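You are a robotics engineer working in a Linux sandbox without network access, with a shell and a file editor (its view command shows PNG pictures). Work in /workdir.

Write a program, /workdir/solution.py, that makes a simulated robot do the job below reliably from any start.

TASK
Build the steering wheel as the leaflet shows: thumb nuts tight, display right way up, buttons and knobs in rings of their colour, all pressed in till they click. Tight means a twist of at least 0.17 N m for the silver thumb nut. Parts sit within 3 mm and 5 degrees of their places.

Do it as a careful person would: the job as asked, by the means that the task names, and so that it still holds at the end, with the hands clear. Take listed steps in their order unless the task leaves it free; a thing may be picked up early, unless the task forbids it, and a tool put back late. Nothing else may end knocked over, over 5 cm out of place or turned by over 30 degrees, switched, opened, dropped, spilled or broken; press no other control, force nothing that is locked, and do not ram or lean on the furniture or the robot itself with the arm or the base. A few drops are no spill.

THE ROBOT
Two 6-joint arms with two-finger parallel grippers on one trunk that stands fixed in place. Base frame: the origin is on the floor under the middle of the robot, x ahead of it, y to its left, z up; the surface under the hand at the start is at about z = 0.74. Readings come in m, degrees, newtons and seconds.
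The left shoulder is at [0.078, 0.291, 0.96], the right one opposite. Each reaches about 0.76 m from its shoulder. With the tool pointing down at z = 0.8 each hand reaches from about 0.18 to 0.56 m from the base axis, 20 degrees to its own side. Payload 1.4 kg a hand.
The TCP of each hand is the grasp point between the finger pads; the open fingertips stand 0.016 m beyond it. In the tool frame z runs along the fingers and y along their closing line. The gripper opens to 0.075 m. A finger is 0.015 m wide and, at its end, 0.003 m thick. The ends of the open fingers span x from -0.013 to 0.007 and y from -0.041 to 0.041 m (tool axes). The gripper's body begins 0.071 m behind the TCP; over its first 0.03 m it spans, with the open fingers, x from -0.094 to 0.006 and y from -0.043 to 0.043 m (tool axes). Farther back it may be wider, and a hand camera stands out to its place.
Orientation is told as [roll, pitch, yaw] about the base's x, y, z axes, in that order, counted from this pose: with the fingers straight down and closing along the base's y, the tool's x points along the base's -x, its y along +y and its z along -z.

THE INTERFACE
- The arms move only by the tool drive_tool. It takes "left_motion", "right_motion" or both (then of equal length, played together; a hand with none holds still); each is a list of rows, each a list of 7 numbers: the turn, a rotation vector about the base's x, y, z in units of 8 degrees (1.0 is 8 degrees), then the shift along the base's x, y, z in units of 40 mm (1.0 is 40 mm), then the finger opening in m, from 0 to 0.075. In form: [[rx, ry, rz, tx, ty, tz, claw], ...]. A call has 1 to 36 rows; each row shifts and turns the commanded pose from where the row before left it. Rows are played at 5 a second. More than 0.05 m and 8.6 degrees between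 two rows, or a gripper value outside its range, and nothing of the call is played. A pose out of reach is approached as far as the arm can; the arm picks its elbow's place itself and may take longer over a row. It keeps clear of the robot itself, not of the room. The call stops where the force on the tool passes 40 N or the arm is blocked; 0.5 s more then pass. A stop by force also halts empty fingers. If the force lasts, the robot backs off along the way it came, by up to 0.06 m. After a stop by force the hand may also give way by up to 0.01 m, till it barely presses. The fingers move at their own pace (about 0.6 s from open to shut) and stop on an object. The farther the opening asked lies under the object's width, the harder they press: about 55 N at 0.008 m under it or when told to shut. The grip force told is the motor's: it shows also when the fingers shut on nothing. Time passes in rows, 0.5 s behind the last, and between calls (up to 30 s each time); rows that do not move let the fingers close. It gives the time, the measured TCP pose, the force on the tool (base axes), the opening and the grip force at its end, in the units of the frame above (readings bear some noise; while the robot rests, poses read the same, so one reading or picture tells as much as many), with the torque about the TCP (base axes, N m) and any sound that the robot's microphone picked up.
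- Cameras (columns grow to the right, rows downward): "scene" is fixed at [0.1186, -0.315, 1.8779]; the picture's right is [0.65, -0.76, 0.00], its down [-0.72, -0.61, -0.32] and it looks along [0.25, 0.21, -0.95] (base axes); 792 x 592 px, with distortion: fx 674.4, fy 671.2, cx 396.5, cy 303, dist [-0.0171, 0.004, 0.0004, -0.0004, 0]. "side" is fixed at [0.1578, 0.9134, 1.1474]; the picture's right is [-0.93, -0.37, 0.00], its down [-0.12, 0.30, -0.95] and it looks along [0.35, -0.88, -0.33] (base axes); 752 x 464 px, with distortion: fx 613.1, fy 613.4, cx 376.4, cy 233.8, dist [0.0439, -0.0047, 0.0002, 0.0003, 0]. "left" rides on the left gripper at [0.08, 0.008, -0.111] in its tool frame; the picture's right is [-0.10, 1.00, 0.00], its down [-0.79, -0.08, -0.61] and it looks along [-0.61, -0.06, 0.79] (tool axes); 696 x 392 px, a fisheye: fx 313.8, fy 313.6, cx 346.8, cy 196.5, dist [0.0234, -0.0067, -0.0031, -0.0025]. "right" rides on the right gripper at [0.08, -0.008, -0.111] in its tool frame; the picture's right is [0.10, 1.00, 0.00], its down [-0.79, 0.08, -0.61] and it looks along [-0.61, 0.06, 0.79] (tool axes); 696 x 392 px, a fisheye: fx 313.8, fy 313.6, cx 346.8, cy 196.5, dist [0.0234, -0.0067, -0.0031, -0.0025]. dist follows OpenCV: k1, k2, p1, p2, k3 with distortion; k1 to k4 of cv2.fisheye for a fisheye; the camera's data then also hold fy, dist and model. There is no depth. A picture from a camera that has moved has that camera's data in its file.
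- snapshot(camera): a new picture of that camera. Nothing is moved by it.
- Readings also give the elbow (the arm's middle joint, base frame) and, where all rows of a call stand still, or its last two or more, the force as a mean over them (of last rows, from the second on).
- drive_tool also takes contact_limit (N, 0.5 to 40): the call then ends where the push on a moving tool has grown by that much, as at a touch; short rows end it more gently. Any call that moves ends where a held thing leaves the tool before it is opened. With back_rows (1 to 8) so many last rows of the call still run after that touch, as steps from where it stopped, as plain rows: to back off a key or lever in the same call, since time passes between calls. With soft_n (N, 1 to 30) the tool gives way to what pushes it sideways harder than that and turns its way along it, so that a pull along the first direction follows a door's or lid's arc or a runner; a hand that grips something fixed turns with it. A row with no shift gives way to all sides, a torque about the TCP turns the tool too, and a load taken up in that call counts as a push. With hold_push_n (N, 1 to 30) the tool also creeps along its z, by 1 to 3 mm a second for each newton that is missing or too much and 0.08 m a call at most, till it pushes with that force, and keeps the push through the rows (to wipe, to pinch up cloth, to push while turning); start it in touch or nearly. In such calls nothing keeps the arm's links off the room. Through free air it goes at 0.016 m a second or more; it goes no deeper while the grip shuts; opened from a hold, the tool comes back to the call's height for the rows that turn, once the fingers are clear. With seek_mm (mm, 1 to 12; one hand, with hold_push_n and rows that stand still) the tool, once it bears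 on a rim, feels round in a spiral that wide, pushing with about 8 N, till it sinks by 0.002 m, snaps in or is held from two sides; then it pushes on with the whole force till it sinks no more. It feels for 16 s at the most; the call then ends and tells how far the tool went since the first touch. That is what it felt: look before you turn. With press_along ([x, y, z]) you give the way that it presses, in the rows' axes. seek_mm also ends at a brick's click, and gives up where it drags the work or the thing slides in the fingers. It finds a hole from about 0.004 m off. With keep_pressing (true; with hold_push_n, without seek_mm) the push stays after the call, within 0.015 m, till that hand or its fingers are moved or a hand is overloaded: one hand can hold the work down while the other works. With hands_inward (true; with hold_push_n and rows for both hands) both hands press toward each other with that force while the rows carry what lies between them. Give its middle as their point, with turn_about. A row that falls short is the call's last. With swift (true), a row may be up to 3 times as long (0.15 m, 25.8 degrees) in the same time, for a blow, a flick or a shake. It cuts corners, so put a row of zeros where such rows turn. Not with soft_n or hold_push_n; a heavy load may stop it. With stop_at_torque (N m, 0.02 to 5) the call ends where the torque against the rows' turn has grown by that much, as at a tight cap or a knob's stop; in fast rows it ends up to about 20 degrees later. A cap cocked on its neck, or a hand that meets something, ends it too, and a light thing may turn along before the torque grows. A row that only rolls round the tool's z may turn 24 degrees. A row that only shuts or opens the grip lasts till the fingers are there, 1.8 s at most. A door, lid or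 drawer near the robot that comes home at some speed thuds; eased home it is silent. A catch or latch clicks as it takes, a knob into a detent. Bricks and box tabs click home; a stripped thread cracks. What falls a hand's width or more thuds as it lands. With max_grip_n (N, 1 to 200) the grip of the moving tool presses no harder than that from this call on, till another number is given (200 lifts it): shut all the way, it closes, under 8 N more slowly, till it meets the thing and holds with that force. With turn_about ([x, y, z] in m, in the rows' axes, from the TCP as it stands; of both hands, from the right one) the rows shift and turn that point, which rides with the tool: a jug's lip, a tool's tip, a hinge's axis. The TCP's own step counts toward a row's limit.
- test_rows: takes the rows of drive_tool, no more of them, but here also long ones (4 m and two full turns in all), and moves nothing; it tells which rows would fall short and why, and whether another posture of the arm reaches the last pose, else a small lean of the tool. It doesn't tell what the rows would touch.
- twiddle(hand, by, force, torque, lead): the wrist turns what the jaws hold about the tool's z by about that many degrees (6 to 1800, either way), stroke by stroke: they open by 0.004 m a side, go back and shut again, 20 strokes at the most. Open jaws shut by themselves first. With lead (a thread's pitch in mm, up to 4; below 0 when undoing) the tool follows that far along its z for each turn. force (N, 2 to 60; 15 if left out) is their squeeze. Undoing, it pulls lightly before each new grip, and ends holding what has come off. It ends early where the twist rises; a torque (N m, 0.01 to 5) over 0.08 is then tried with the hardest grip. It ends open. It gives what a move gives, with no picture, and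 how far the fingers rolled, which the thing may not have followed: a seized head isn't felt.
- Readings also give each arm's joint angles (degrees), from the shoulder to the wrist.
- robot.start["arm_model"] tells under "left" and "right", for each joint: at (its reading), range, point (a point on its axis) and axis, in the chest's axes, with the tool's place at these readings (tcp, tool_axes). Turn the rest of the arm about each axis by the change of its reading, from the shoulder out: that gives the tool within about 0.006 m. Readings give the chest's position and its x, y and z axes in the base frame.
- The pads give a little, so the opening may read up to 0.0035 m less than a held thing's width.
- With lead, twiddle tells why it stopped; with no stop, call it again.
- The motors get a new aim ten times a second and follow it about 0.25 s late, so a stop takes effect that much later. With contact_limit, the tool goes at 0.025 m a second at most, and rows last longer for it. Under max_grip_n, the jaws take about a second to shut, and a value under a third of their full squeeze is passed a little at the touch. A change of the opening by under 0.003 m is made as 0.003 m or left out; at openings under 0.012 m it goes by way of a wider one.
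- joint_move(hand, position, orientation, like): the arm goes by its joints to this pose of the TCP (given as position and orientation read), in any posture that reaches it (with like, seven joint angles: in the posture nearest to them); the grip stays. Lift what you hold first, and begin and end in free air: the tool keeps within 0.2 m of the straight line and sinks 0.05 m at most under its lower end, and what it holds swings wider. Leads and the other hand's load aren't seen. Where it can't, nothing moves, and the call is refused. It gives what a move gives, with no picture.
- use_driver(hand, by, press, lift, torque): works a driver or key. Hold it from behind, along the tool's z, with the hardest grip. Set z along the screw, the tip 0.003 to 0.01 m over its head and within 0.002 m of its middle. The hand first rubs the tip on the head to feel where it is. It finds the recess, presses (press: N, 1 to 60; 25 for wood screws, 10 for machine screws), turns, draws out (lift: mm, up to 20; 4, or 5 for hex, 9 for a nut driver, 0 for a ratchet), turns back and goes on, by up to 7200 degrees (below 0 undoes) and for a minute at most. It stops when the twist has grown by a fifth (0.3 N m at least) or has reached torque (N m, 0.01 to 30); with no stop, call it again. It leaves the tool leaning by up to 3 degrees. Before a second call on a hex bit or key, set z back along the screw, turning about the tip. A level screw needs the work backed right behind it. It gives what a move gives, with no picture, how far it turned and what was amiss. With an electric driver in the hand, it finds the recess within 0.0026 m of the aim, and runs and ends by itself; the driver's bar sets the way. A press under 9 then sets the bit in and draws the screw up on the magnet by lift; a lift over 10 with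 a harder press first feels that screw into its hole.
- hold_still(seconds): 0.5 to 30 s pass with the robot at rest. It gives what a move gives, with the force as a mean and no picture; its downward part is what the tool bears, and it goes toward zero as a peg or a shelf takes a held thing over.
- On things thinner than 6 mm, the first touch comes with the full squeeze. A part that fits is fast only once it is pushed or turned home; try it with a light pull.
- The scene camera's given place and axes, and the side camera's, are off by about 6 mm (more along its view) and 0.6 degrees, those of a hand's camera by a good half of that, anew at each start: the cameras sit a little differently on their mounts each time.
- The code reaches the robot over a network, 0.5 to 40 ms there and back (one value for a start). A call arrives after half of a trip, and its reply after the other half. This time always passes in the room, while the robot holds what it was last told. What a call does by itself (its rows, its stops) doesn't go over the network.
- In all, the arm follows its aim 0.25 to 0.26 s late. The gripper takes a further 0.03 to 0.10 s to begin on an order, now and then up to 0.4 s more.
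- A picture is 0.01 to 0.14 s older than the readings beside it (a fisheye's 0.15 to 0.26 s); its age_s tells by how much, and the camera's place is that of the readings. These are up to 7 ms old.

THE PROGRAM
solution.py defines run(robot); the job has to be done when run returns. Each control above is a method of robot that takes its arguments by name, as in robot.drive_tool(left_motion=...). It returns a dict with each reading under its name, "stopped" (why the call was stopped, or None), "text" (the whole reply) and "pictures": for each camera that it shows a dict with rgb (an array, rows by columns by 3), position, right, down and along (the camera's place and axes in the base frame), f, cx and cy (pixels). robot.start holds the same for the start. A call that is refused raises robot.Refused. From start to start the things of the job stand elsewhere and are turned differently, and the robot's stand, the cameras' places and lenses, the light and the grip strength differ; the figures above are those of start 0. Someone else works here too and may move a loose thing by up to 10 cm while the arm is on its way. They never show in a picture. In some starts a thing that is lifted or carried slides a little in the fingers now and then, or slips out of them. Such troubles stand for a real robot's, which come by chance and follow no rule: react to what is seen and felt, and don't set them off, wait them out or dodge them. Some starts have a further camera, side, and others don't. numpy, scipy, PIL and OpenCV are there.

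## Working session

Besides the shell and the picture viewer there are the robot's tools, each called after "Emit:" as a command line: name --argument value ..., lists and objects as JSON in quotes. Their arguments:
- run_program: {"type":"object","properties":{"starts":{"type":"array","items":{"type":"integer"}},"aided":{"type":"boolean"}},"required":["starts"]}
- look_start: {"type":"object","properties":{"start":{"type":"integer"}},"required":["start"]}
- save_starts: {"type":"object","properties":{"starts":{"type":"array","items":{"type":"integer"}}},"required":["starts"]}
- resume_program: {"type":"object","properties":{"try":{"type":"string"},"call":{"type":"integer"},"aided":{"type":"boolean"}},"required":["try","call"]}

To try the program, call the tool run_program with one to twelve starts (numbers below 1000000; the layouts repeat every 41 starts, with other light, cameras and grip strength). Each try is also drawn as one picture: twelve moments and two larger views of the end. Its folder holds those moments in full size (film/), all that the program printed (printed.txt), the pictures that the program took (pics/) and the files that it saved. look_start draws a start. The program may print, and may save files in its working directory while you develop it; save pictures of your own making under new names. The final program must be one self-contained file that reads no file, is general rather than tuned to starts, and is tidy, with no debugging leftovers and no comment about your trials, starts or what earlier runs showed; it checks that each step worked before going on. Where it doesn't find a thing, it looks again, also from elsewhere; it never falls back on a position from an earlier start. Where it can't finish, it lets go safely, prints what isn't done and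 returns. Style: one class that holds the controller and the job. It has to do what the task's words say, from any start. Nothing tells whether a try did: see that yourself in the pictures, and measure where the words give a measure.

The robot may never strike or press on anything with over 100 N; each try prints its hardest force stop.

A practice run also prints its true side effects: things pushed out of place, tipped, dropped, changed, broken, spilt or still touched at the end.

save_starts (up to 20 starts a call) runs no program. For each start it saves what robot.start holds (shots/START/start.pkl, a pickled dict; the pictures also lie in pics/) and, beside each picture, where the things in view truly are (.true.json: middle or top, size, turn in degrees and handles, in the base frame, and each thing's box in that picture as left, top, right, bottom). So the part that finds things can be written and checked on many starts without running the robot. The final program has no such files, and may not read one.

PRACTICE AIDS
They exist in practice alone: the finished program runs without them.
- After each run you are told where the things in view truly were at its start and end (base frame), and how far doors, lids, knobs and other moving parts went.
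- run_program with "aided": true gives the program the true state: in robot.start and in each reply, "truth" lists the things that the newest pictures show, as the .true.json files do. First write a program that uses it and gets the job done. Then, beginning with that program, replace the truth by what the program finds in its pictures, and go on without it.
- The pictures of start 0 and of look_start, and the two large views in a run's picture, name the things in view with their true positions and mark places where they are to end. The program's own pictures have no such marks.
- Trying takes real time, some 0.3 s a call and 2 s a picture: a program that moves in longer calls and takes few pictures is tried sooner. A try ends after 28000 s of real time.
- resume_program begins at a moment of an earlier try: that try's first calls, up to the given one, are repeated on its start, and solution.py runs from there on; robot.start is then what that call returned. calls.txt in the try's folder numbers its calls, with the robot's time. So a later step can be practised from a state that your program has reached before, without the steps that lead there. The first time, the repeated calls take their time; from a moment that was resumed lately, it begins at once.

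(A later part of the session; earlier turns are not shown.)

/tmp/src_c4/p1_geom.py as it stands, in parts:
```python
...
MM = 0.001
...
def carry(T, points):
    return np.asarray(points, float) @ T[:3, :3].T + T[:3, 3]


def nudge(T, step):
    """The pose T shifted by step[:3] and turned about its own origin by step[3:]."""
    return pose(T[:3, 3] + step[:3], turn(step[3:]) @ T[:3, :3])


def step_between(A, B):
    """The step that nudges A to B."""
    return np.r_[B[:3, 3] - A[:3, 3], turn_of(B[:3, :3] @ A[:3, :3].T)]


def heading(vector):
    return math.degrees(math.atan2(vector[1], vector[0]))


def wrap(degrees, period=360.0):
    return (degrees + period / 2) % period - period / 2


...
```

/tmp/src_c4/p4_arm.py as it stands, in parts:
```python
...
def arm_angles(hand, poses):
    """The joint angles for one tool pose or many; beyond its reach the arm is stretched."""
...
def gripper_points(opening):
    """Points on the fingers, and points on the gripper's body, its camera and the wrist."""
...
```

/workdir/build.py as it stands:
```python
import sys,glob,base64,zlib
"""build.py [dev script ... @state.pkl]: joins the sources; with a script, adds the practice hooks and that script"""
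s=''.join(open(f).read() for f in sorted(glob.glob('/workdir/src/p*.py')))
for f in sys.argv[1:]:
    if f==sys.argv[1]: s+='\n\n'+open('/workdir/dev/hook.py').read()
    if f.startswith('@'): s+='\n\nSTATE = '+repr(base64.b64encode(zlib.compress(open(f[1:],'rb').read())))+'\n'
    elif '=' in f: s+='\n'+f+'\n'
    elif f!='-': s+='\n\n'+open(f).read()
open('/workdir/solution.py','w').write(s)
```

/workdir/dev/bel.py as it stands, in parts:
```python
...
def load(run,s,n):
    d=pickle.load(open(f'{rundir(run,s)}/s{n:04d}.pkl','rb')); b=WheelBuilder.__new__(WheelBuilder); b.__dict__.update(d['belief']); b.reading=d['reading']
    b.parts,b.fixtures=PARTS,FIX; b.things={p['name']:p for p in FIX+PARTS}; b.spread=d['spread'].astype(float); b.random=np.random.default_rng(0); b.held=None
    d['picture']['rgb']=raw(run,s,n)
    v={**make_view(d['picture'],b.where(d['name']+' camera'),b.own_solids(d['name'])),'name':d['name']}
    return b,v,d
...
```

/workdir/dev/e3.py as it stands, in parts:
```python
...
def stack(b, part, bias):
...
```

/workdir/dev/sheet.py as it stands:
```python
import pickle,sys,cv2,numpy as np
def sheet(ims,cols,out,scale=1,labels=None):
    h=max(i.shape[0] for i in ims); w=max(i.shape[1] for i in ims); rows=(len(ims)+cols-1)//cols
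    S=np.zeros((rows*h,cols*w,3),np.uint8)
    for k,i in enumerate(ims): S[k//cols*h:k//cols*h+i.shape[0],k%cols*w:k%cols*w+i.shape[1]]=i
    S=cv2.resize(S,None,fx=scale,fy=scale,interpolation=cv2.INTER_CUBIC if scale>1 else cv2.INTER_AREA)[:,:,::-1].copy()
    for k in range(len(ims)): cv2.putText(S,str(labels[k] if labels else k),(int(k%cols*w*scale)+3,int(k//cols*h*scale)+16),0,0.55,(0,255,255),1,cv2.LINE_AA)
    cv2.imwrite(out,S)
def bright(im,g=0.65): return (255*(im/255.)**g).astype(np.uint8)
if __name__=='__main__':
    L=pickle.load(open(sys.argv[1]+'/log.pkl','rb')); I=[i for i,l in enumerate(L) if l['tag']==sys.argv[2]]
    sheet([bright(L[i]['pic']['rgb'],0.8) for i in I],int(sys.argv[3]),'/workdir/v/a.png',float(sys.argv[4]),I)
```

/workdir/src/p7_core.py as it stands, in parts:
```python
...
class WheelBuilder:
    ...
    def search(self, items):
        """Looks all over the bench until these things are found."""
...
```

```bash
cd /workdir/dev && cat > sc.py <<'E'
from core import *
import re,collections
np.set_printoptions(precision=3,suppress=True,linewidth=200)
res=pickle.load(open('/workdir/runs/019_start0/self.pkl','rb'))
B=[];OK=[];c=collections.Counter()
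for way,text,_ in res:
    m=re.search(r'\(row (\d+): ([^;]*);',text)
    if not m: c['ok' if 'every' in text else text[:60]]+=1; OK+=list(way[4:]) if 'every' in text else []; continue
    i=int(m.group(1))-1; c[m.group(2)+(' early' if i<5 else '')]+=1
    if i>=5: OK+=list(way[4:i])
    if 'meet' in m.group(2) and i>=5: B.append((m.group(2),nudge(way[i],step_between(way[i],way[i-1])/2)))
if __name__=='__main__':
    print(c)
    rows=sorted((round(T[2,3],2),round(T[1,3],2),round(T[0,3],3),round(wrap(heading(T[:3,1])-90)),round(math.degrees(math.asin(-T[2,0]))),carry(T,(.085,0,-.12)),carry(T,(-.044,0,-.1663)),w[-8:]) for w,T in B if 1) if 0 else [(round(T[2,3],2),round(T[1,3],2),round(T[0,3],3),round(wrap(heading(T[:3,1])-90)),round(math.degrees(math.asin(-T[2,0]))),carry(T,(.085,0,-.12)),carry(T,(-.044,0,-.1663)),w[-6:]) for w,T in B]
    for r in sorted(rows,key=lambda r:r[:3])[::max(len(rows)//50,1)]: print(*r)
E
python sc.py
```

```text
Counter({"the arm would meet the robot's body": 266, 'ok': 154})
0.76 -0.14 0.221 -114 30 [ 0.277 -0.017  0.818] [ 0.24  -0.097  0.923] s body
0.76 -0.11 0.207 -104 48 [0.242 0.031 0.774] [ 0.23  -0.019  0.901] s body
0.76 -0.07 0.214 -136 43 [0.318 0.026 0.787] [ 0.273 -0.018  0.909] s body
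0.76 -0.04 0.179 34 -16 [ 0.139 -0.064  0.895] [0.251 0.013 0.905] s body
0.76 0.03 0.221 -113 32 [0.274 0.154 0.813] [0.241 0.076 0.921] s body
0.76 0.06 0.193 -50 -14 [0.159 0.103 0.894] [ 0.246 -0.001  0.908] s body
0.76 0.06 0.312 0 30 [0.179 0.063 0.818] [0.267 0.062 0.923] s body
0.76 0.08 0.284 -12 14 [0.176 0.104 0.854] [0.288 0.08  0.929] s body
0.76 0.11 0.27 -18 9 [0.173 0.141 0.862] [0.287 0.105 0.928] s body
0.76 0.15 0.27 -148 -8 [0.328 0.189 0.887] [0.214 0.118 0.916] s body
0.76 0.17 0.242 61 19 [0.184 0.069 0.843] [0.237 0.162 0.929] s body
0.76 0.22 0.256 -4 4 [0.163 0.224 0.87 ] [0.288 0.216 0.926] s body
0.76 0.31 0.165 1 -15 [0.115 0.309 0.895] [0.252 0.312 0.906] s body
0.76 0.37 0.207 86 -23 [0.205 0.335 0.901] [0.215 0.472 0.893] s body
0.76 0.41 0.193 49 -1 [0.14  0.35  0.879] [0.225 0.449 0.922] s body
0.76 0.5 0.123 -20 -21 [0.09  0.509 0.9  ] [0.218 0.461 0.896] s body
0.78 -0.09 0.2 30 14 [ 0.105 -0.145  0.877] [ 0.204 -0.087  0.952] s body
0.78 -0.05 0.172 17 -20 [ 0.135 -0.06   0.922] [ 0.265 -0.019  0.922] s body
0.78 -0.03 0.256 -53 49 [0.169 0.086 0.794] [0.199 0.047 0.922] s body
0.78 0.02 0.235 -131 20 [0.314 0.114 0.863] [0.246 0.035 0.951] s body
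0.78 0.06 0.207 -88 24 [0.203 0.182 0.855] [0.206 0.084 0.95 ] s body
0.78 0.08 0.193 -58 -17 [0.169 0.121 0.919] [0.241 0.005 0.927] s body
0.78 0.11 0.193 62 -11 [0.165 0.061 0.914] [0.229 0.181 0.934] s body
0.78 0.21 0.172 -32 -30 [0.162 0.215 0.926] [0.276 0.143 0.901] s body
0.78 0.43 0.137 74 -19 [0.126 0.392 0.921] [0.163 0.524 0.923] s body
0.78 0.5 0.13 -25 -26 [0.109 0.507 0.925] [0.233 0.45  0.91 ] s body
0.82 -0.1 0.186 45 -17 [ 0.153 -0.134  0.959] [ 0.25  -0.038  0.967] s body
0.82 -0.05 0.2 -22 26 [ 0.08  -0.006  0.89 ] [ 0.168 -0.041  0.989] s body
0.82 0.01 0.172 -4 -6 [0.102 0.017 0.949] [0.235 0.007 0.98 ] s body
0.82 0.06 0.186 52 -19 [0.161 0.027 0.961] [0.245 0.135 0.963] s body
0.82 0.09 0.193 59 -16 [0.168 0.043 0.958] [0.239 0.16  0.968] s body
0.82 0.13 0.193 48 7 [0.127 0.059 0.928] [0.209 0.15  0.99 ] s body
0.82 0.16 0.172 -4 -20 [0.133 0.158 0.962] [0.269 0.148 0.962] s body
0.82 0.18 0.2 -93 13 [0.206 0.287 0.917] [0.2   0.173 0.992] s body
0.82 0.35 0.2 83 -25 [0.197 0.325 0.965] [0.215 0.46  0.951] s body
0.82 0.42 0.186 -45 -3 [0.131 0.479 0.945] [0.224 0.386 0.983] s body
0.87 -0.1 0.165 -6 17 [ 0.05 -0.09  0.96] [ 0.159 -0.101  1.042] s body
0.87 -0.06 0.165 1 1 [ 0.077 -0.062  0.988] [ 0.205 -0.061  1.037] s body
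0.87 -0.01 0.179 -147 9 [0.266 0.049 0.975] [ 0.166 -0.016  1.041] s body
0.87 0.01 0.186 -113 49 [0.244 0.142 0.886] [0.224 0.096 1.013] s body
0.87 0.08 0.179 -41 0 [0.114 0.135 0.989] [0.212 0.051 1.037] s body
0.87 0.14 0.172 -19 3 [0.085 0.167 0.985] [0.205 0.126 1.039] s body
0.87 0.15 0.186 -95 -22 [0.189 0.188 1.013] [0.178 0.052 1.008] s body
0.87 0.21 0.186 -118 27 [0.247 0.329 0.938] [0.203 0.246 1.038] s body
0.87 0.25 0.179 -22 -17 [0.138 0.264 1.01 ] [0.264 0.212 1.016] s body
0.87 0.3 0.263 6 20 [0.143 0.286 0.953] [0.247 0.296 1.041] s body
0.87 0.35 0.179 -18 -16 [0.133 0.361 1.009] [0.264 0.319 1.018] s body
0.87 0.43 0.179 93 -19 [0.182 0.394 1.011] [0.175 0.531 1.012] s body
0.87 0.46 0.172 -38 3 [0.102 0.511 0.986] [0.201 0.433 1.038] s body
0.92 0.19 0.193 -60 36 [0.124 0.311 0.968] [0.163 0.243 1.081] s body
0.92 0.22 0.144 -116 27 [0.201 0.337 0.988] [0.16  0.252 1.088] s body
0.92 0.31 0.158 -69 -15 [0.14  0.358 1.058] [0.19  0.231 1.069] s body
0.92 0.35 0.249 0 32 [0.114 0.346 0.976] [0.198 0.346 1.084] s body
0.92 0.44 0.123 90 20 [0.124 0.32  1.004] [0.124 0.426 1.091] s body
```

```bash
cd /workdir/dev && cat > sc2.py <<'E'
from sc import *
from scipy.optimize import least_squares
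f,bd=gripper_points(.04); P=np.concatenate([f,bd]); 
Bp=np.array([T for _,T in B]); Op=np.array(OK)[::3]
W=lambda X:np.einsum('nij,mj->nmi',X[:,:3,:3],P)+X[:,None,:3,3]
WB,WO=W(Bp),W(Op)
def sd(q): return np.linalg.norm(np.maximum(q,0),axis=-1)+np.minimum(q.max(-1),0)
def parts(p,X):
    x,y,z=X[...,0],X[...,1],X[...,2]
    a=sd(np.stack([x-p[0],z-p[1],p[2]-z],-1))
    b=np.hypot(x-p[3],y)-p[4]
    c=sd(np.stack([np.hypot(x-p[7],y-.3)-p[5],z-p[6],.9-z],-1))
    return np.stack([a.min(1),b.min(1),c.min(1)],1)
def res(p): return np.r_[parts(p,WB).min(1),np.minimum(parts(p,WO).min(1),0)]
s=least_squares(res,[.15,.92,.84,0,.06,.08,1.02,.06],loss='soft_l1',f_scale=.004); p=s.x; print(p)
D=parts(p,WB); d=D.min(1); print(np.percentile(d,[0,5,25,50,75,95,100]),np.bincount(D.argmin(1))); print('ok',np.percentile(parts(p,WO).min(1),[0,1,5]))
for i in np.argsort(-d)[:14]:
    T=Bp[i]; print(D[i],T[:3,3],round(wrap(heading(T[:3,1])-90)),round(math.degrees(math.asin(-T[2,0]))),np.degrees(arm_angles('left',T)).round(),P[WB[i][:,0].argmin()]*1e3,WB[i][WB[i][:,0].argmin()])
E
python sc2.py
```

```text
[ 0.188  0.895  0.89   4.316 -1.302  0.033  0.965  0.08 ]
[-0.011 -0.002 -0.001  0.002  0.008  0.023  0.037] [253   0  13]
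ok [-0.007 -0.002 -0.001]
[0.037 5.265 0.15 ] [0.27  0.153 0.757] -148 -8 [-50.  20.  54.  15.   8.  98.] [ -94.  -45. -190.] [0.146 0.129 0.932]
[0.035 5.254 0.329] [ 0.312 -0.062  0.78 ] 14 34 [-62.  43.   4.  34.  33. -73.] [ 103.   22. -137.] [ 0.15  -0.079  0.835]
[0.033 5.345 0.122] [0.228 0.171 0.757] -105 -3 [-49.  19.  53.  20.   2.  56.] [ -94.  -45. -190.] [0.158 0.083 0.942]
[0.032 5.252 0.168] [0.291 0.059 0.757] -18 22 [-48.  26.  40.   5.  11. -28.] [ 103.  -22. -137.] [0.145 0.084 0.845]
[0.031 5.252 0.291] [ 0.312 -0.043  0.757] -1 29 [-58.  41.  14.  19.  24. -54.] [ 103.  -22. -137.] [ 0.156 -0.063  0.828]
[0.03  5.315 0.189] [ 0.242 -0.037  0.78 ] -58 35 [-62.  24.  42. -11.   2.  -3.] [ 103.  -22. -137.] [0.138 0.09  0.833]
[0.03  5.294 0.163] [0.291 0.132 0.82 ] -157 -34 [-63.  17.  52.  19.  34.  95.] [ -94.  -45. -190.] [0.105 0.102 0.925]
[0.03  5.346 0.121] [0.228 0.165 0.757] -103 -11 [-54.  25.  46.  26.   8.  48.] [ -94.  -45. -190.] [0.156 0.049 0.925]
[0.029 5.305 0.125] [0.242 0.056 0.757] -54 25 [-53.  20.  52.  -7.  -1.   1.] [ 103.  -22. -137.] [0.136 0.167 0.837]
[0.027 5.256 0.197] [0.312 0.062 0.757] 0 30 [-49.  27.  41.   1.  22. -45.] [ 103.  -22. -137.] [0.154 0.041 0.824]
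[0.026 5.308 0.126] [0.242 0.173 0.757] 61 19 [-38.  16.  55.  22.  19. -99.] [ 103.   22. -137.] [0.154 0.06  0.853]
[0.025 5.266 0.248] [0.298 0.055 0.78 ] 34 39 [-58.  31.  27.  34.  39. -92.] [ 103.   22. -137.] [ 0.148 -0.019  0.822]
[0.024 5.264 0.211] [ 0.284 -0.02   0.757] -34 28 [-57.  32.  32.   0.  11. -21.] [ 103.  -22. -137.] [0.143 0.048 0.829]
[0.023 5.247 0.399] [ 0.291 -0.132  0.757] 20 17 [-63.  60. -26.  53.  17. -82.] [ 103.   22. -137.] [ 0.153 -0.157  0.857]
```

```bash
cd /workdir/dev && cat > sc3.py <<'E'
from sc import *
from scipy.optimize import least_squares
Bp=np.array([T for _,T in B]); Op=np.array(OK)[::3]
f,bd=gripper_points(.04); P=np.concatenate([f,bd])
W=lambda X:np.einsum('nij,mj->nmi',X[:,:3,:3],P)+X[:,None,:3,3]
WB,WO=W(Bp),W(Op)
def gap(X,x1,z1,x2,z2,x3):
    x,y,z=X[...,0],X[...,1],X[...,2]
    return np.minimum.reduce([np.maximum(x-x1,z-z1),np.maximum.reduce([x-x2,z-z2,abs(y-.3)-.09]),np.maximum(x-x3,abs(y)-.06)]).min(1)
for par in [(.13,.91,0,0,0),(.15,.92,.14,1.03,.06),(.16,.93,.14,1.03,.06),(.16,.94,.14,1.05,.06),(.165,.95,.14,1.05,.06)]:
    d=gap(WB,*par); print(par,np.percentile(d,[0,10,25,50,75,90,95,100]),(gap(WO,*par)<0).mean())
d=gap(WB,.16,.93,.14,1.03,.06)
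for i in np.argsort(-d)[:12]:
    T=Bp[i]; print('%.3f'%d[i],T[:3,3],round(wrap(heading(T[:3,1])-90)),round(math.degrees(math.asin(-T[2,0]))),np.degrees(arm_angles('left',T)).round(),P[WB[i][:,0].argmin()]*1e3,WB[i][WB[i][:,0].argmin()])
print()
for i in np.argsort(d)[:8]:
    T=Bp[i]; print('%.3f'%d[i],T[:3,3],round(wrap(heading(T[:3,1])-90)),round(math.degrees(math.asin(-T[2,0]))),np.degrees(arm_angles('left',T)).round(),P[WB[i][:,0].argmin()]*1e3,WB[i][WB[i][:,0].argmin()])
E
python sc3.py
```

```text
(0.13, 0.91, 0, 0, 0) [-0.052 -0.022 -0.006  0.014  0.023  0.029  0.03   0.048] 0.09194607673695127
(0.15, 0.92, 0.14, 1.03, 0.06) [-0.063 -0.041 -0.027 -0.01   0.002  0.008  0.009  0.014] 0.20013826477704805
(0.16, 0.93, 0.14, 1.03, 0.06) [-0.073 -0.046 -0.034 -0.018 -0.008 -0.002 -0.001  0.004] 0.2564811614241272
(0.16, 0.94, 0.14, 1.05, 0.06) [-0.082 -0.052 -0.038 -0.019 -0.009 -0.003 -0.001  0.004] 0.2820601451780159
(0.165, 0.95, 0.14, 1.05, 0.06) [-0.092 -0.059 -0.046 -0.026 -0.014 -0.008 -0.006 -0.001] 0.3249222260629105
0.004 [ 0.214 -0.073  0.757] -136 43 [-56.  41.  18.  22. -42.  76.] [-94. -45. -62.] [ 0.164 -0.06   0.866]
0.002 [0.221 0.056 0.757] -116 34 [-46.  22.  50.   6. -32.  67.] [-94. -45. -62.] [0.162 0.038 0.861]
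0.002 [0.221 0.029 0.757] -113 32 [-51.  24.  46.   4. -28.  58.] [-94. -45. -62.] [0.162 0.003 0.86 ]
0.001 [ 0.207 -0.097  0.757] -128 48 [-58.  41.  22.   7. -44.  62.] [-94. -45. -62.] [ 0.161 -0.083  0.868]
0.001 [0.172 0.012 0.82 ] -4 -6 [-59.  26.  22.  46.  -5. -55.] [ 103.  -22. -104.] [ 0.08  -0.003  0.935]
0.001 [0.207 0.367 0.757] 86 -23 [ 48.  29.  50.  30. -14. -36.] [  7.  48. -55.] [0.161 0.385 0.81 ]
0.000 [0.179 0.066 0.82 ] -27 -12 [-55.  27.  23.  51.  -6. -28.] [ 103.  -22. -104.] [0.099 0.081 0.943]
-0.000 [ 0.221 -0.139  0.757] -114 30 [-66.  46.   5.  18. -22.  45.] [-94. -45. -62.] [ 0.16  -0.166  0.858]
-0.000 [ 0.186 -0.033  0.82 ] 47 -20 [ -54.   25.   30.   32.  -19. -101.] [ 103.   22. -104.] [ 0.128 -0.063  0.953]
-0.000 [ 0.207 -0.111  0.757] -104 48 [-62.  37.  34. -21. -30.  31.] [-94. -45. -62.] [ 0.16  -0.117  0.868]
-0.000 [ 0.207 -0.132  0.78 ] -90 40 [-68.  35.  26.  -8. -14.  18.] [-41.5 -48.  -55. ] [ 0.16  -0.128  0.849]
-0.001 [0.207 0.184 0.757] -81 -3 [-47.  18.  55.  20.   2.  34.] [  7. -48. -55.] [0.159 0.181 0.812]

-0.073 [ 0.2   -0.089  0.78 ] 30 14 [ -70.   43.    2.   48.   13. -100.] [ 103.   22. -137.] [ 0.075 -0.137  0.889]
-0.072 [0.186 0.045 0.78 ] -1 13 [-63.  19.  42.  23.  12. -61.] [ 103.  -22. -137.] [0.054 0.026 0.89 ]
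-0.072 [0.207 0.444 0.757] -49 29 [ 56.  16.  57.  25. -28. 107.] [ 103.  -22. -137.] [0.088 0.548 0.827]
-0.071 [0.207 0.072 0.82 ] -34 30 [-61.  -2.  58.   6.  13. -24.] [ 103.  -22. -137.] [0.065 0.142 0.887]
-0.068 [0.2   0.102 0.82 ] 16 29 [-64.   3.  51.  31.  28. -79.] [ 103.   22. -137.] [0.044 0.08  0.891]
-0.068 [0.172 0.17  0.757] 4 -1 [-39.  13.  61.  16.  -1. -43.] [ 103.   22. -104.] [0.07  0.184 0.862]
-0.067 [ 0.186 -0.103  0.78 ] -13 11 [-71.  44.  -0.  41.   9. -58.] [ 103.  -22. -137.] [ 0.058 -0.096  0.895]
-0.066 [0.137 0.432 0.78 ] 74 -19 [65. 24. 45. 39. -3. -9.] [  7.  48. -55.] [0.094 0.455 0.834]
```

```bash
cd /workdir/dev && cat >> sc3.py <<'E'
print('dense')
more=[(x,y,z) for x in (-94,12) for y in (-45,0,45) for z in (-80,)]+[(x,y,z) for x in (-80,-44,-10) for y in (-32,32) for z in (-130,-160)]+[(7,y,z) for y in (-25,25) for z in (-46,-30)]
P=np.concatenate([f,bd,np.array(more)*MM]); WB,WO=W(Bp),W(Op)
def gap2(X,x1,z1,r2,z2,r3):
    x,y,z=X[...,0],X[...,1],X[...,2]
    return np.stack([np.maximum(x-x1,z-z1).min(1),np.maximum(np.hypot(x-.06,y-.3)-r2,z-z2).min(1),(np.hypot(x,y)-r3).min(1)],1)
for par in [(.165,z1,r2,z2,.05) for z1 in (.85,.86,.87,.88,.9) for r2,z2 in ((.07,1.0),(.09,1.0))]:
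    d=gap2(WB,*par).min(1); print(par,np.percentile(d,[0,10,25,50,75,90,95,100]),'%.2f'%(gap2(WO,*par).min(1)<0).mean())
D=gap2(WB,.165,.87,.08,1.0,.05); d=D.min(1)
for i in np.argsort(-d)[:10]:
    T=Bp[i]; print(D[i],T[:3,3],round(wrap(heading(T[:3,1])-90)),round(math.degrees(math.asin(-T[2,0]))),np.degrees(arm_angles('left',T)).round(),P[WB[i][:,0].argmin()]*1e3,WB[i][WB[i][:,0].argmin()])
E
python sc3.py | sed -n '/dense/,$p'
```

```text
dense
(0.165, 0.85, 0.07, 1.0, 0.05) [-0.061 -0.02  -0.011 -0.005  0.003  0.004  0.006  0.05 ] 0.06
(0.165, 0.85, 0.09, 1.0, 0.05) [-0.061 -0.029 -0.014 -0.006  0.003  0.004  0.005  0.05 ] 0.09
(0.165, 0.86, 0.07, 1.0, 0.05) [-0.062 -0.021 -0.012 -0.006 -0.003 -0.001  0.001  0.044] 0.07
(0.165, 0.86, 0.09, 1.0, 0.05) [-0.062 -0.029 -0.015 -0.007 -0.003 -0.001  0.001  0.044] 0.10
(0.165, 0.87, 0.07, 1.0, 0.05) [-0.066 -0.021 -0.013 -0.008 -0.005 -0.003 -0.002  0.034] 0.10
(0.165, 0.87, 0.09, 1.0, 0.05) [-0.066 -0.029 -0.016 -0.009 -0.005 -0.003 -0.002  0.034] 0.12
(0.165, 0.88, 0.07, 1.0, 0.05) [-0.066 -0.022 -0.015 -0.009 -0.006 -0.004 -0.003  0.024] 0.12
(0.165, 0.88, 0.09, 1.0, 0.05) [-0.066 -0.029 -0.018 -0.01  -0.006 -0.004 -0.004  0.024] 0.14
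(0.165, 0.9, 0.07, 1.0, 0.05) [-0.073 -0.03  -0.02  -0.012 -0.008 -0.005 -0.004  0.004] 0.17
(0.165, 0.9, 0.09, 1.0, 0.05) [-0.073 -0.034 -0.023 -0.014 -0.009 -0.006 -0.005  0.004] 0.18
[0.034 0.288 0.05 ] [ 0.144 -0.104  0.92 ] -162 -29 [-94.  45. -24.  81.  27.  65.] [ -94.  -45. -190.] [-0.035 -0.116  1.041]
[0.033 0.013 0.255] [0.179 0.379 0.92 ] 40 6 [ 34. -24.  46.  62.   1.  -6.] [ 103.   22. -137.] [0.076 0.32  1.046]
[0.002 0.187 0.078] [0.235 0.039 0.82 ] -148 -2 [-65.  21.  29.  40.   2.  83.] [ -94.  -45. -190.] [0.126 0.023 1.006]
[0.034 0.001 0.184] [0.151 0.253 0.92 ] -50 1 [-34. -30.  50.  69.  -0.  16.] [ 103.  -22. -137.] [0.067 0.32  1.055]
[0.001 0.19  0.108] [0.235 0.022 0.78 ] -131 20 [-55.  26.  32.  28. -20.  75.] [-94. -45. -62.] [0.158 0.001 0.871]
[-0.001  0.251  0.124] [ 0.214 -0.073  0.757] -136 43 [-56.  41.  18.  22. -42.  76.] [-94. -45. -62.] [ 0.164 -0.06   0.866]
[ 0.034 -0.001  0.226] [0.151 0.287 0.92 ] -26 -10 [-16. -20.  47.  72.   2.  10.] [ 103.  -22. -104.] [0.066 0.304 1.04 ]
[-0.002  0.21   0.13 ] [ 0.207 -0.111  0.757] -104 48 [-62.  37.  34. -21. -30.  31.] [-94. -45. -62.] [ 0.16  -0.117  0.868]
[-0.002  0.244  0.132] [ 0.207 -0.097  0.757] -128 48 [-58.  41.  22.   7. -44.  62.] [-94. -45. -62.] [ 0.161 -0.083  0.868]
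[-0.002  0.06   0.076] [0.193 0.105 0.82 ] -13 22 [-59.  -3.  57.  21.  16. -44.] [ 103.  -22. -137.] [0.045 0.117 0.908]
```

```bash
cd /workdir && grep -c "heard" runs/018_*/log.txt; grep -h "heard" runs/018_start12/log.txt | sed 's/  */ /g' | cut -c1-150; echo; dev/L 018 27 760 781 170 | grep -v "see . wheel plate ok"
```

```text
runs/018_start0/log.txt:2
runs/018_start12/log.txt:6
runs/018_start20/log.txt:0
runs/018_start27/log.txt:7
[533] d r n6 t1141 {'hold_push_n': 30} F [-20.9 -14.8 23.9] tz -0.02 w16.4 g55 row 4: the force on the tool passed its limit at 45 N (the readings are
[560] d r n6 t1183 {'hold_push_n': 20} F [-14.5 -6.7 17.6] tz 0.01 w16.9 g55 {'heard': 'snap'}
[587] d r n6 t1223 {'hold_push_n': 20} F [-0.2 0.3 14.4] tz 0.02 w16.4 g55 {'heard': 'snap'}
[749] d l n6 t1561 {'hold_push_n': 30} F [-9.4 5.6 26.5] tz 0.01 w0.0 g39 {'heard': 'snap'}
[828] d l n2 t1736 {'hold_push_n': 8, 'seek_mm': 6} F [ 1.2 -0.8 6.6] tz 0.11 w20.2 g55 row 2: the force on the tool passed its limit at 50 N (the rea
[858] d r n6 t1782 {'hold_push_n': 20} F [-7.7 -4.2 19.5] tz -0.11 w20.4 g56 {'heard': 'snap'}

[760] d r n6 t1542 F [-0.1 0.8 0.4] tz -0.01 w20.5 g52 
[761] see r gold knob ok 0.85/0.90 n76 [-0.5 -0.4 0.6 -0.7 0.7 -0.] sd [0.9 0.7 1. 1.7 1.7 1.8] | true [445 -3 844] y52 t1 bel-true [15.7 6.8 -6.6] y62 t1
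[761] look_at_work -> (([-1.3, 0.5, 32.9]), 'tilt 1.1')
[762] d r n6 t1544 F [1.7 1.7 -0.7] tz 0.01 w20.5 g51 
[763] see r gold knob ok 0.82/0.83 n78 [-0.4 -0.4 0.6 0.2 -0.4 -0.1] sd [0.8 0.7 1. 1.5 1.5 1.7] | true [445 -5 825] y51 t0 bel-true [14.9 7.8 -3.6] y61 t0
[763] look_at_work -> (([-0.1, -0.5, 17.5]), 'tilt 0.3')
[764] d r n6 t1546 F [-0.2 -0.9 0.5] tz 0.05 w20.5 g52 
[765] d r n9 t1548 {'contact_limit': 4} F [-2.4 -1.6 -0.4] tz 0.05 w20.5 g52 row 7: TOUCH 
[766] see r gold knob ok 0.64/0.68 n79 [-0.4 -0.4 0.5 0.1 -0.1 -0.1] sd [0.8 0.7 1. 1.4 1.4 1.6] | true [446 -5 813] y51 t0 bel-true [15.8 9.4 -1.9] y61 t0
[766] look_at_work -> (([-1.1, -1.7, 3.3]), 'tilt 0.2')
[766] height_over_seat -> 3.3
[767] d r n6 t1550 {'hold_push_n': 20} F [-1.7 -1.2 16.2] tz 0.01 w20.5 g52 
[768] d r n6 t1552 {'hold_push_n': 30} F [-2.8 -1.7 26.5] tz 0.01 w20.5 g52 
[769] d r n6 t1554 {'hold_push_n': 2} F [-2.9 -1.4 9.4] tz 0.0 w20.5 g52 
[769] release 
[770] d r n1 t1555 F [-0.4 -0.3 1.1] tz 0.03 w31.5 g0 
[771] d r n6 t1557 F [0.3 0.8 -0.5] tz 0.04 w31.5 g0 
[772] seen_at_seat -> (([0.3, -0.7, 0.5, 0.9, -0.1, -0.1]), '| true [447 -4 813] y52 t0 bel-true [14.4 8.4 -7.4] y-88 t0')
[772] press_with_tips 
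[773] d r n4 t1558 F [0.1 -0.8 0.4] tz 0.03 w0.0 g37 
[775] d r n8 t1561 F [-0.5 0.4 0.2] tz -0.01 w0.0 g36 
[776] d r n10 t1563 {'contact_limit': 4} F [0.7 0.8 1.6] tz 0.06 w0.0 g36 row 5: TOUCH 
[777] d r n6 t1565 {'hold_push_n': 18} F [0.8 0.8 2.5] tz 0.01 w0.0 g37 
[778] d r n6 t1566 {'hold_push_n': 30} F [-1.3 -1.1 20.8] tz 0.01 w0.0 g36 
[779] d r n10 t1568 F [-0.7 -0.8 13.6] tz -0.01 w0.0 g0 row 6: the force on the tool passed its limit at 42 N (the readings are from after the stop) 
[780] d r n6 t1570 F [-0.4 1. -0.8] tz -0.01 w0.0 g0 
[781] seen_at_seat -> (([-0.3, -0.5, -7.5, 0.4, 0.9, 0.1]), '| true [432 -3 812] y47 t50 bel-true [29.4 7.4 -6.4] y-88 t0')
[781] ==== display t1570
[781] TROUBLE in plan no hand can bring the display to its place
```

```bash
cd /workdir && dev/L 018 12 815 834 170 | grep -v "see . wheel plate ok"; grep -h "40 N\|passed\|overload" runs/018_start12/log.txt | sed 's/  */ /g' | cut -c1-170 | head -14
```

```text
[815] d l n9 t1688 {'contact_limit': 4} F [-0.9 1. 0.1] tz -0.03 w21.6 g55 row 7: TOUCH 
[816] see l purple knob ok WIDE 0.48/0.61 n89 [-2.2 1. 1.9 -1.2 -4.9 -0.5] sd [4.1 2.5 4.1 5. 8. 3.6] | true [442 14 813] y-156 t10 bel-true [13.6 -8.2 -2.6] y29 t5
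[816] look_at_work -> (([-2.2, 1. , 5.]), 'tilt 5.0')
[816] height_over_seat -> 5.0
[817] d l n2 t1705 {'hold_push_n': 8, 'seek_mm': 4} F [-1.1 0.6 7.8] tz 0.03 w20.2 g55 {'went since the first tou': [-0.0094, 0.0055, -0.0022]}
[818] see l purple knob ok WIDE 0.07/0.88 n67 [-2. 1.2 4.3 2. 5.9 0.7] sd [4.2 2.5 4. 5. 8. 3.5] | true [432 20 813] y-141 t4 bel-true [16. -9.2 -2.2] y31 t2
[818] see l wheel plate NO 0.33/0.35 n322 [-2.1 1. -3.9 0.9 0.2 -0.2] sd [4.3 4.5 5.9 0.6 0.7 0.7] | true [498 -46 800] y-90 t0 bel-true [5.2 -4.6 0.] y-91 t0
[818] look_at_work -> (([-9. , 6.6, 5.6]), 'tilt 1.7')
[818] height_over_seat -> 5.6
[819] d l n6 t1707 {'hold_push_n': 2} F [2.4 -1.2 4.6] tz 0.03 w20.2 g55 
[820] d l n7 t1709 F [0.2 -0.1 -1.1] tz 0.0 w20.2 g55 
[821] d l n10 t1712 F [-1.8 0.6 -0.2] tz -0.01 w20.2 g55 
[822] see l purple knob ok WIDE 0.00/0.92 n74 [-3.5 1.6 5.2 2.7 7.1 0.4] sd [4.1 2.5 4.1 5. 8. 3.6] | true [432 17 835] y-142 t14 bel-true [15.9 -8.3 -0.8] y30 t9
[822] look_at_work -> (([-11.2, 2.8, 28.8]), 'tilt 9.0')
[823] d l n11 t1715 F [0.1 0.6 0.6] tz 0.0 w20.2 g56 
[824] see l purple knob ok WIDE 0.78/0.89 n85 [-3.6 2.9 -0.5 4.2 4.1 -1.1] sd [4.7 3. 4. 5.2 8. 4.1] | true [438 15 821] y-142 t7 bel-true [11.4 -7.9 -0.8] y28 t7
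[824] look_at_work -> (([-8.4, 3.7, 14.9]), 'tilt 7.4')
[825] d l n21 t1721 F [-0.6 -0.8 0.8] tz -0.03 w20.2 g55 
[826] d l n8 t1722 {'contact_limit': 4} F [2.4 -0.9 -1.8] tz -0.01 w20.2 g54 row 5: TOUCH 
[827] see l purple knob ok 0.71/0.75 n93 [-3. 2. 0. -0.1 0.2 0.2] sd [3.4 2.3 0.4 0.8 0.9 3.8] | true [450 10 813] y-142 t2 bel-true [7.4 -6.3 0.2] y29 t1
[827] see l wheel plate NO 0.30/0.38 n400 [4.8 0.2 -1.1 0.3 0.8 0.9] sd [4.1 4.3 5.7 0.6 0.7 0.6] | true [498 -46 800] y-90 t0 bel-true [5.1 -4.5 0.] y-91 t0
[827] look_at_work -> (([0.5, -0.6, 8.1]), 'tilt 1.2')
[827] height_over_seat -> 8.1
[828] d l n2 t1736 {'hold_push_n': 8, 'seek_mm': 6} F [1.2 -0.8 6.6] tz 0.11 w20.2 g55 row 2: the force on the tool passed its limit at 50 N (the readings are from after 
[829] see l purple knob NO 0.00/0.35 n33 [0. 0. 0. 0. 0. 0.] sd [3.4 2.2 1. 1. 1. 3.7] | true [451 8 805] y-141 t0 bel-true [14.5 -7.6 -3.1] y31 t11
[829] see l wheel plate NO 0.00 n0 [0. 0. 0. 0. 0. 0.] sd [4.3 4.6 6.2 0.7 0.7 0.7] | true [498 -46 800] y-90 t0 bel-true [5.1 -4.5 0.] y-91 t0
[829] look_at_work -> (([9. , -4. , -3.2]), 'tilt 10.8')
[829] height_over_seat -> -3.2
[830] d l n6 t1738 {'hold_push_n': 20} F [-18.1 10.1 14.8] tz 0.0 w20.2 g55 row 4: the force on the tool passed its limit at 48 N (the readings are from after the stop) 
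[831] d l n6 t1739 {'hold_push_n': 2} F [-9.4 5.1 4.4] tz -0.04 w20.2 g55 
[831] release 
[832] d l n1 t1740 F [-4.1 2.1 4.7] tz 0.02 w32.2 g0 
[833] d l n6 t1742 F [1.3 -1.6 -1.7] tz -0.01 w32.2 g0 
[834] see l wheel plate NO 0.27/0.43 n440 [1.5 -2.5 -2. 0.1 1. -0.1] sd [3.4 3.6 5. 0.5 0.6 0.5] | true [498 -46 800] y-90 t0 bel-true [5.1 -4.5 0.] y-91 t0
[834] seen_at_seat -> (([0.8, 1.3, -0.6, -0.6, 0.6, -0.1]), '| true [451 8 805] y-141 t0 bel-true [6. -3.8 0.2] y-91 t0')
[834] ==== gold knob t1742
[834] plan -> right cost 0.15 tool [629 -506 767 -16 32 0] rel pitch 32 w22.0 seat
[426] d l n6 t946 F [-4.5 1.4 9.5] tz -0.08 w16.3 g55 row 4: the force on the tool passed its limit at 46 N (the readings are from after the stop) 
[428] d l n14 t948 F [-5.5 1.2 12.5] tz 0.02 w16.3 g55 row 8: the force on the tool passed its limit at 42 N (the readings are from after the stop) 
[431] d l n2 t955 {'hold_push_n': 8, 'seek_mm': 4} F [-3. 1.2 7.1] tz 0.12 w16.3 g55 row 2: the force on the tool passed its limit at 40 N (the readings are from after th
[437] d l n6 t962 F [-4.2 1. 9.8] tz -0.08 w16.3 g55 row 5: the force on the tool passed its limit at 49 N (the readings are from after the stop) 
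[439] d l n14 t964 F [-4.3 1.8 9.5] tz -0.06 w16.3 g55 row 7: the force on the tool passed its limit at 43 N (the readings are from after the stop) 
[448] d l n6 t981 F [-5.6 1.1 9.1] tz 0.04 w16.3 g55 row 4: the force on the tool passed its limit at 47 N (the readings are from after the stop) 
[450] d l n14 t983 F [-4.3 2. 11.3] tz -0.07 w16.3 g55 row 7: the force on the tool passed its limit at 43 N (the readings are from after the stop) 
[533] d r n6 t1141 {'hold_push_n': 30} F [-20.9 -14.8 23.9] tz -0.02 w16.4 g55 row 4: the force on the tool passed its limit at 45 N (the readings are from after the stop
[613] d l n21 t1273 F [-2.9 1.6 9. ] tz 0.1 w17.0 g55 row 10: the force on the tool passed its limit at 42 N (the readings are from after the stop) 
[739] d l n6 t1546 {'hold_push_n': 30} F [-12.3 8.1 22.2] tz 0.18 w16.3 g55 row 3: the force on the tool passed its limit at 46 N (the readings are from after the stop) 
[828] d l n2 t1736 {'hold_push_n': 8, 'seek_mm': 6} F [ 1.2 -0.8 6.6] tz 0.11 w20.2 g55 row 2: the force on the tool passed its limit at 50 N (the readings are from after
[830] d l n6 t1738 {'hold_push_n': 20} F [-18.1 10.1 14.8] tz 0.0 w20.2 g55 row 4: the force on the tool passed its limit at 48 N (the readings are from after the stop) 
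```

```bash
cd /workdir && wc -l src/* dev/* build.py && cat src/p1_geom.py src/p2_prims.py
```

```text
     70 src/p1_geom.py
     87 src/p2_prims.py
    178 src/p3_vision.py
    122 src/p4_arm.py
    259 src/p5_parts.py
    139 src/p6_find.py
    333 src/p7_core.py
    187 src/p8_job.py
    334 src/p9_steps.py
      3 dev/L
     17 dev/M
      0 dev/__pycache__
     37 dev/aid.py
     42 dev/aid2.py
     29 dev/bel.py
   1499 dev/cal.pkl
     28 dev/cal1.py
     41 dev/cal2.py
     26 dev/cam.py
     59 dev/core.py
     21 dev/d1.py
     21 dev/d2.py
     29 dev/d3.py
     51 dev/e1.py
     20 dev/e2.py
     62 dev/e3.py
     13 dev/e4.py
     27 dev/e5.py
     25 dev/e6.py
     11 dev/e7.py
     39 dev/e8.py
     27 dev/ex.py
     16 dev/g1.py
     20 dev/g2.py
     25 dev/g3.py
     18 dev/g4.py
     16 dev/g5.py
    128 dev/hook.py
     20 dev/j1.py
     49 dev/jig.pkl
     55 dev/jig3.pkl
      7 dev/jigs.pkl
     32 dev/kin.py
     16 dev/kin0.py
     26 dev/lb.py
     27 dev/lf.py
     25 dev/lg.py
     21 dev/lj.py
     14 dev/lj2.py
     37 dev/lj3.py
     34 dev/ls.py
     29 dev/lw.py
     34 dev/lw2.py
      8 dev/m2.py
     15 dev/mont.py
     48 dev/p1.py
     27 dev/p2.py
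     16 dev/p3.py
     12 dev/r1.py
      8 dev/s2.py
     15 dev/sc.py
     18 dev/sc2.py
     28 dev/sc3.py
     12 dev/sheet.py
     51 dev/smoke.py
     10 dev/t1.py
     19 dev/t2.py
     27 dev/t3.py
     16 dev/t4.py
     16 dev/tab.py
      2 dev/wheel.pkl
      0 dev/worlds
     10 dev/z1.py
      9 build.py
   4852 totalwc: dev/__pycache__: Is a directory
wc: dev/worlds: Is a directory
```

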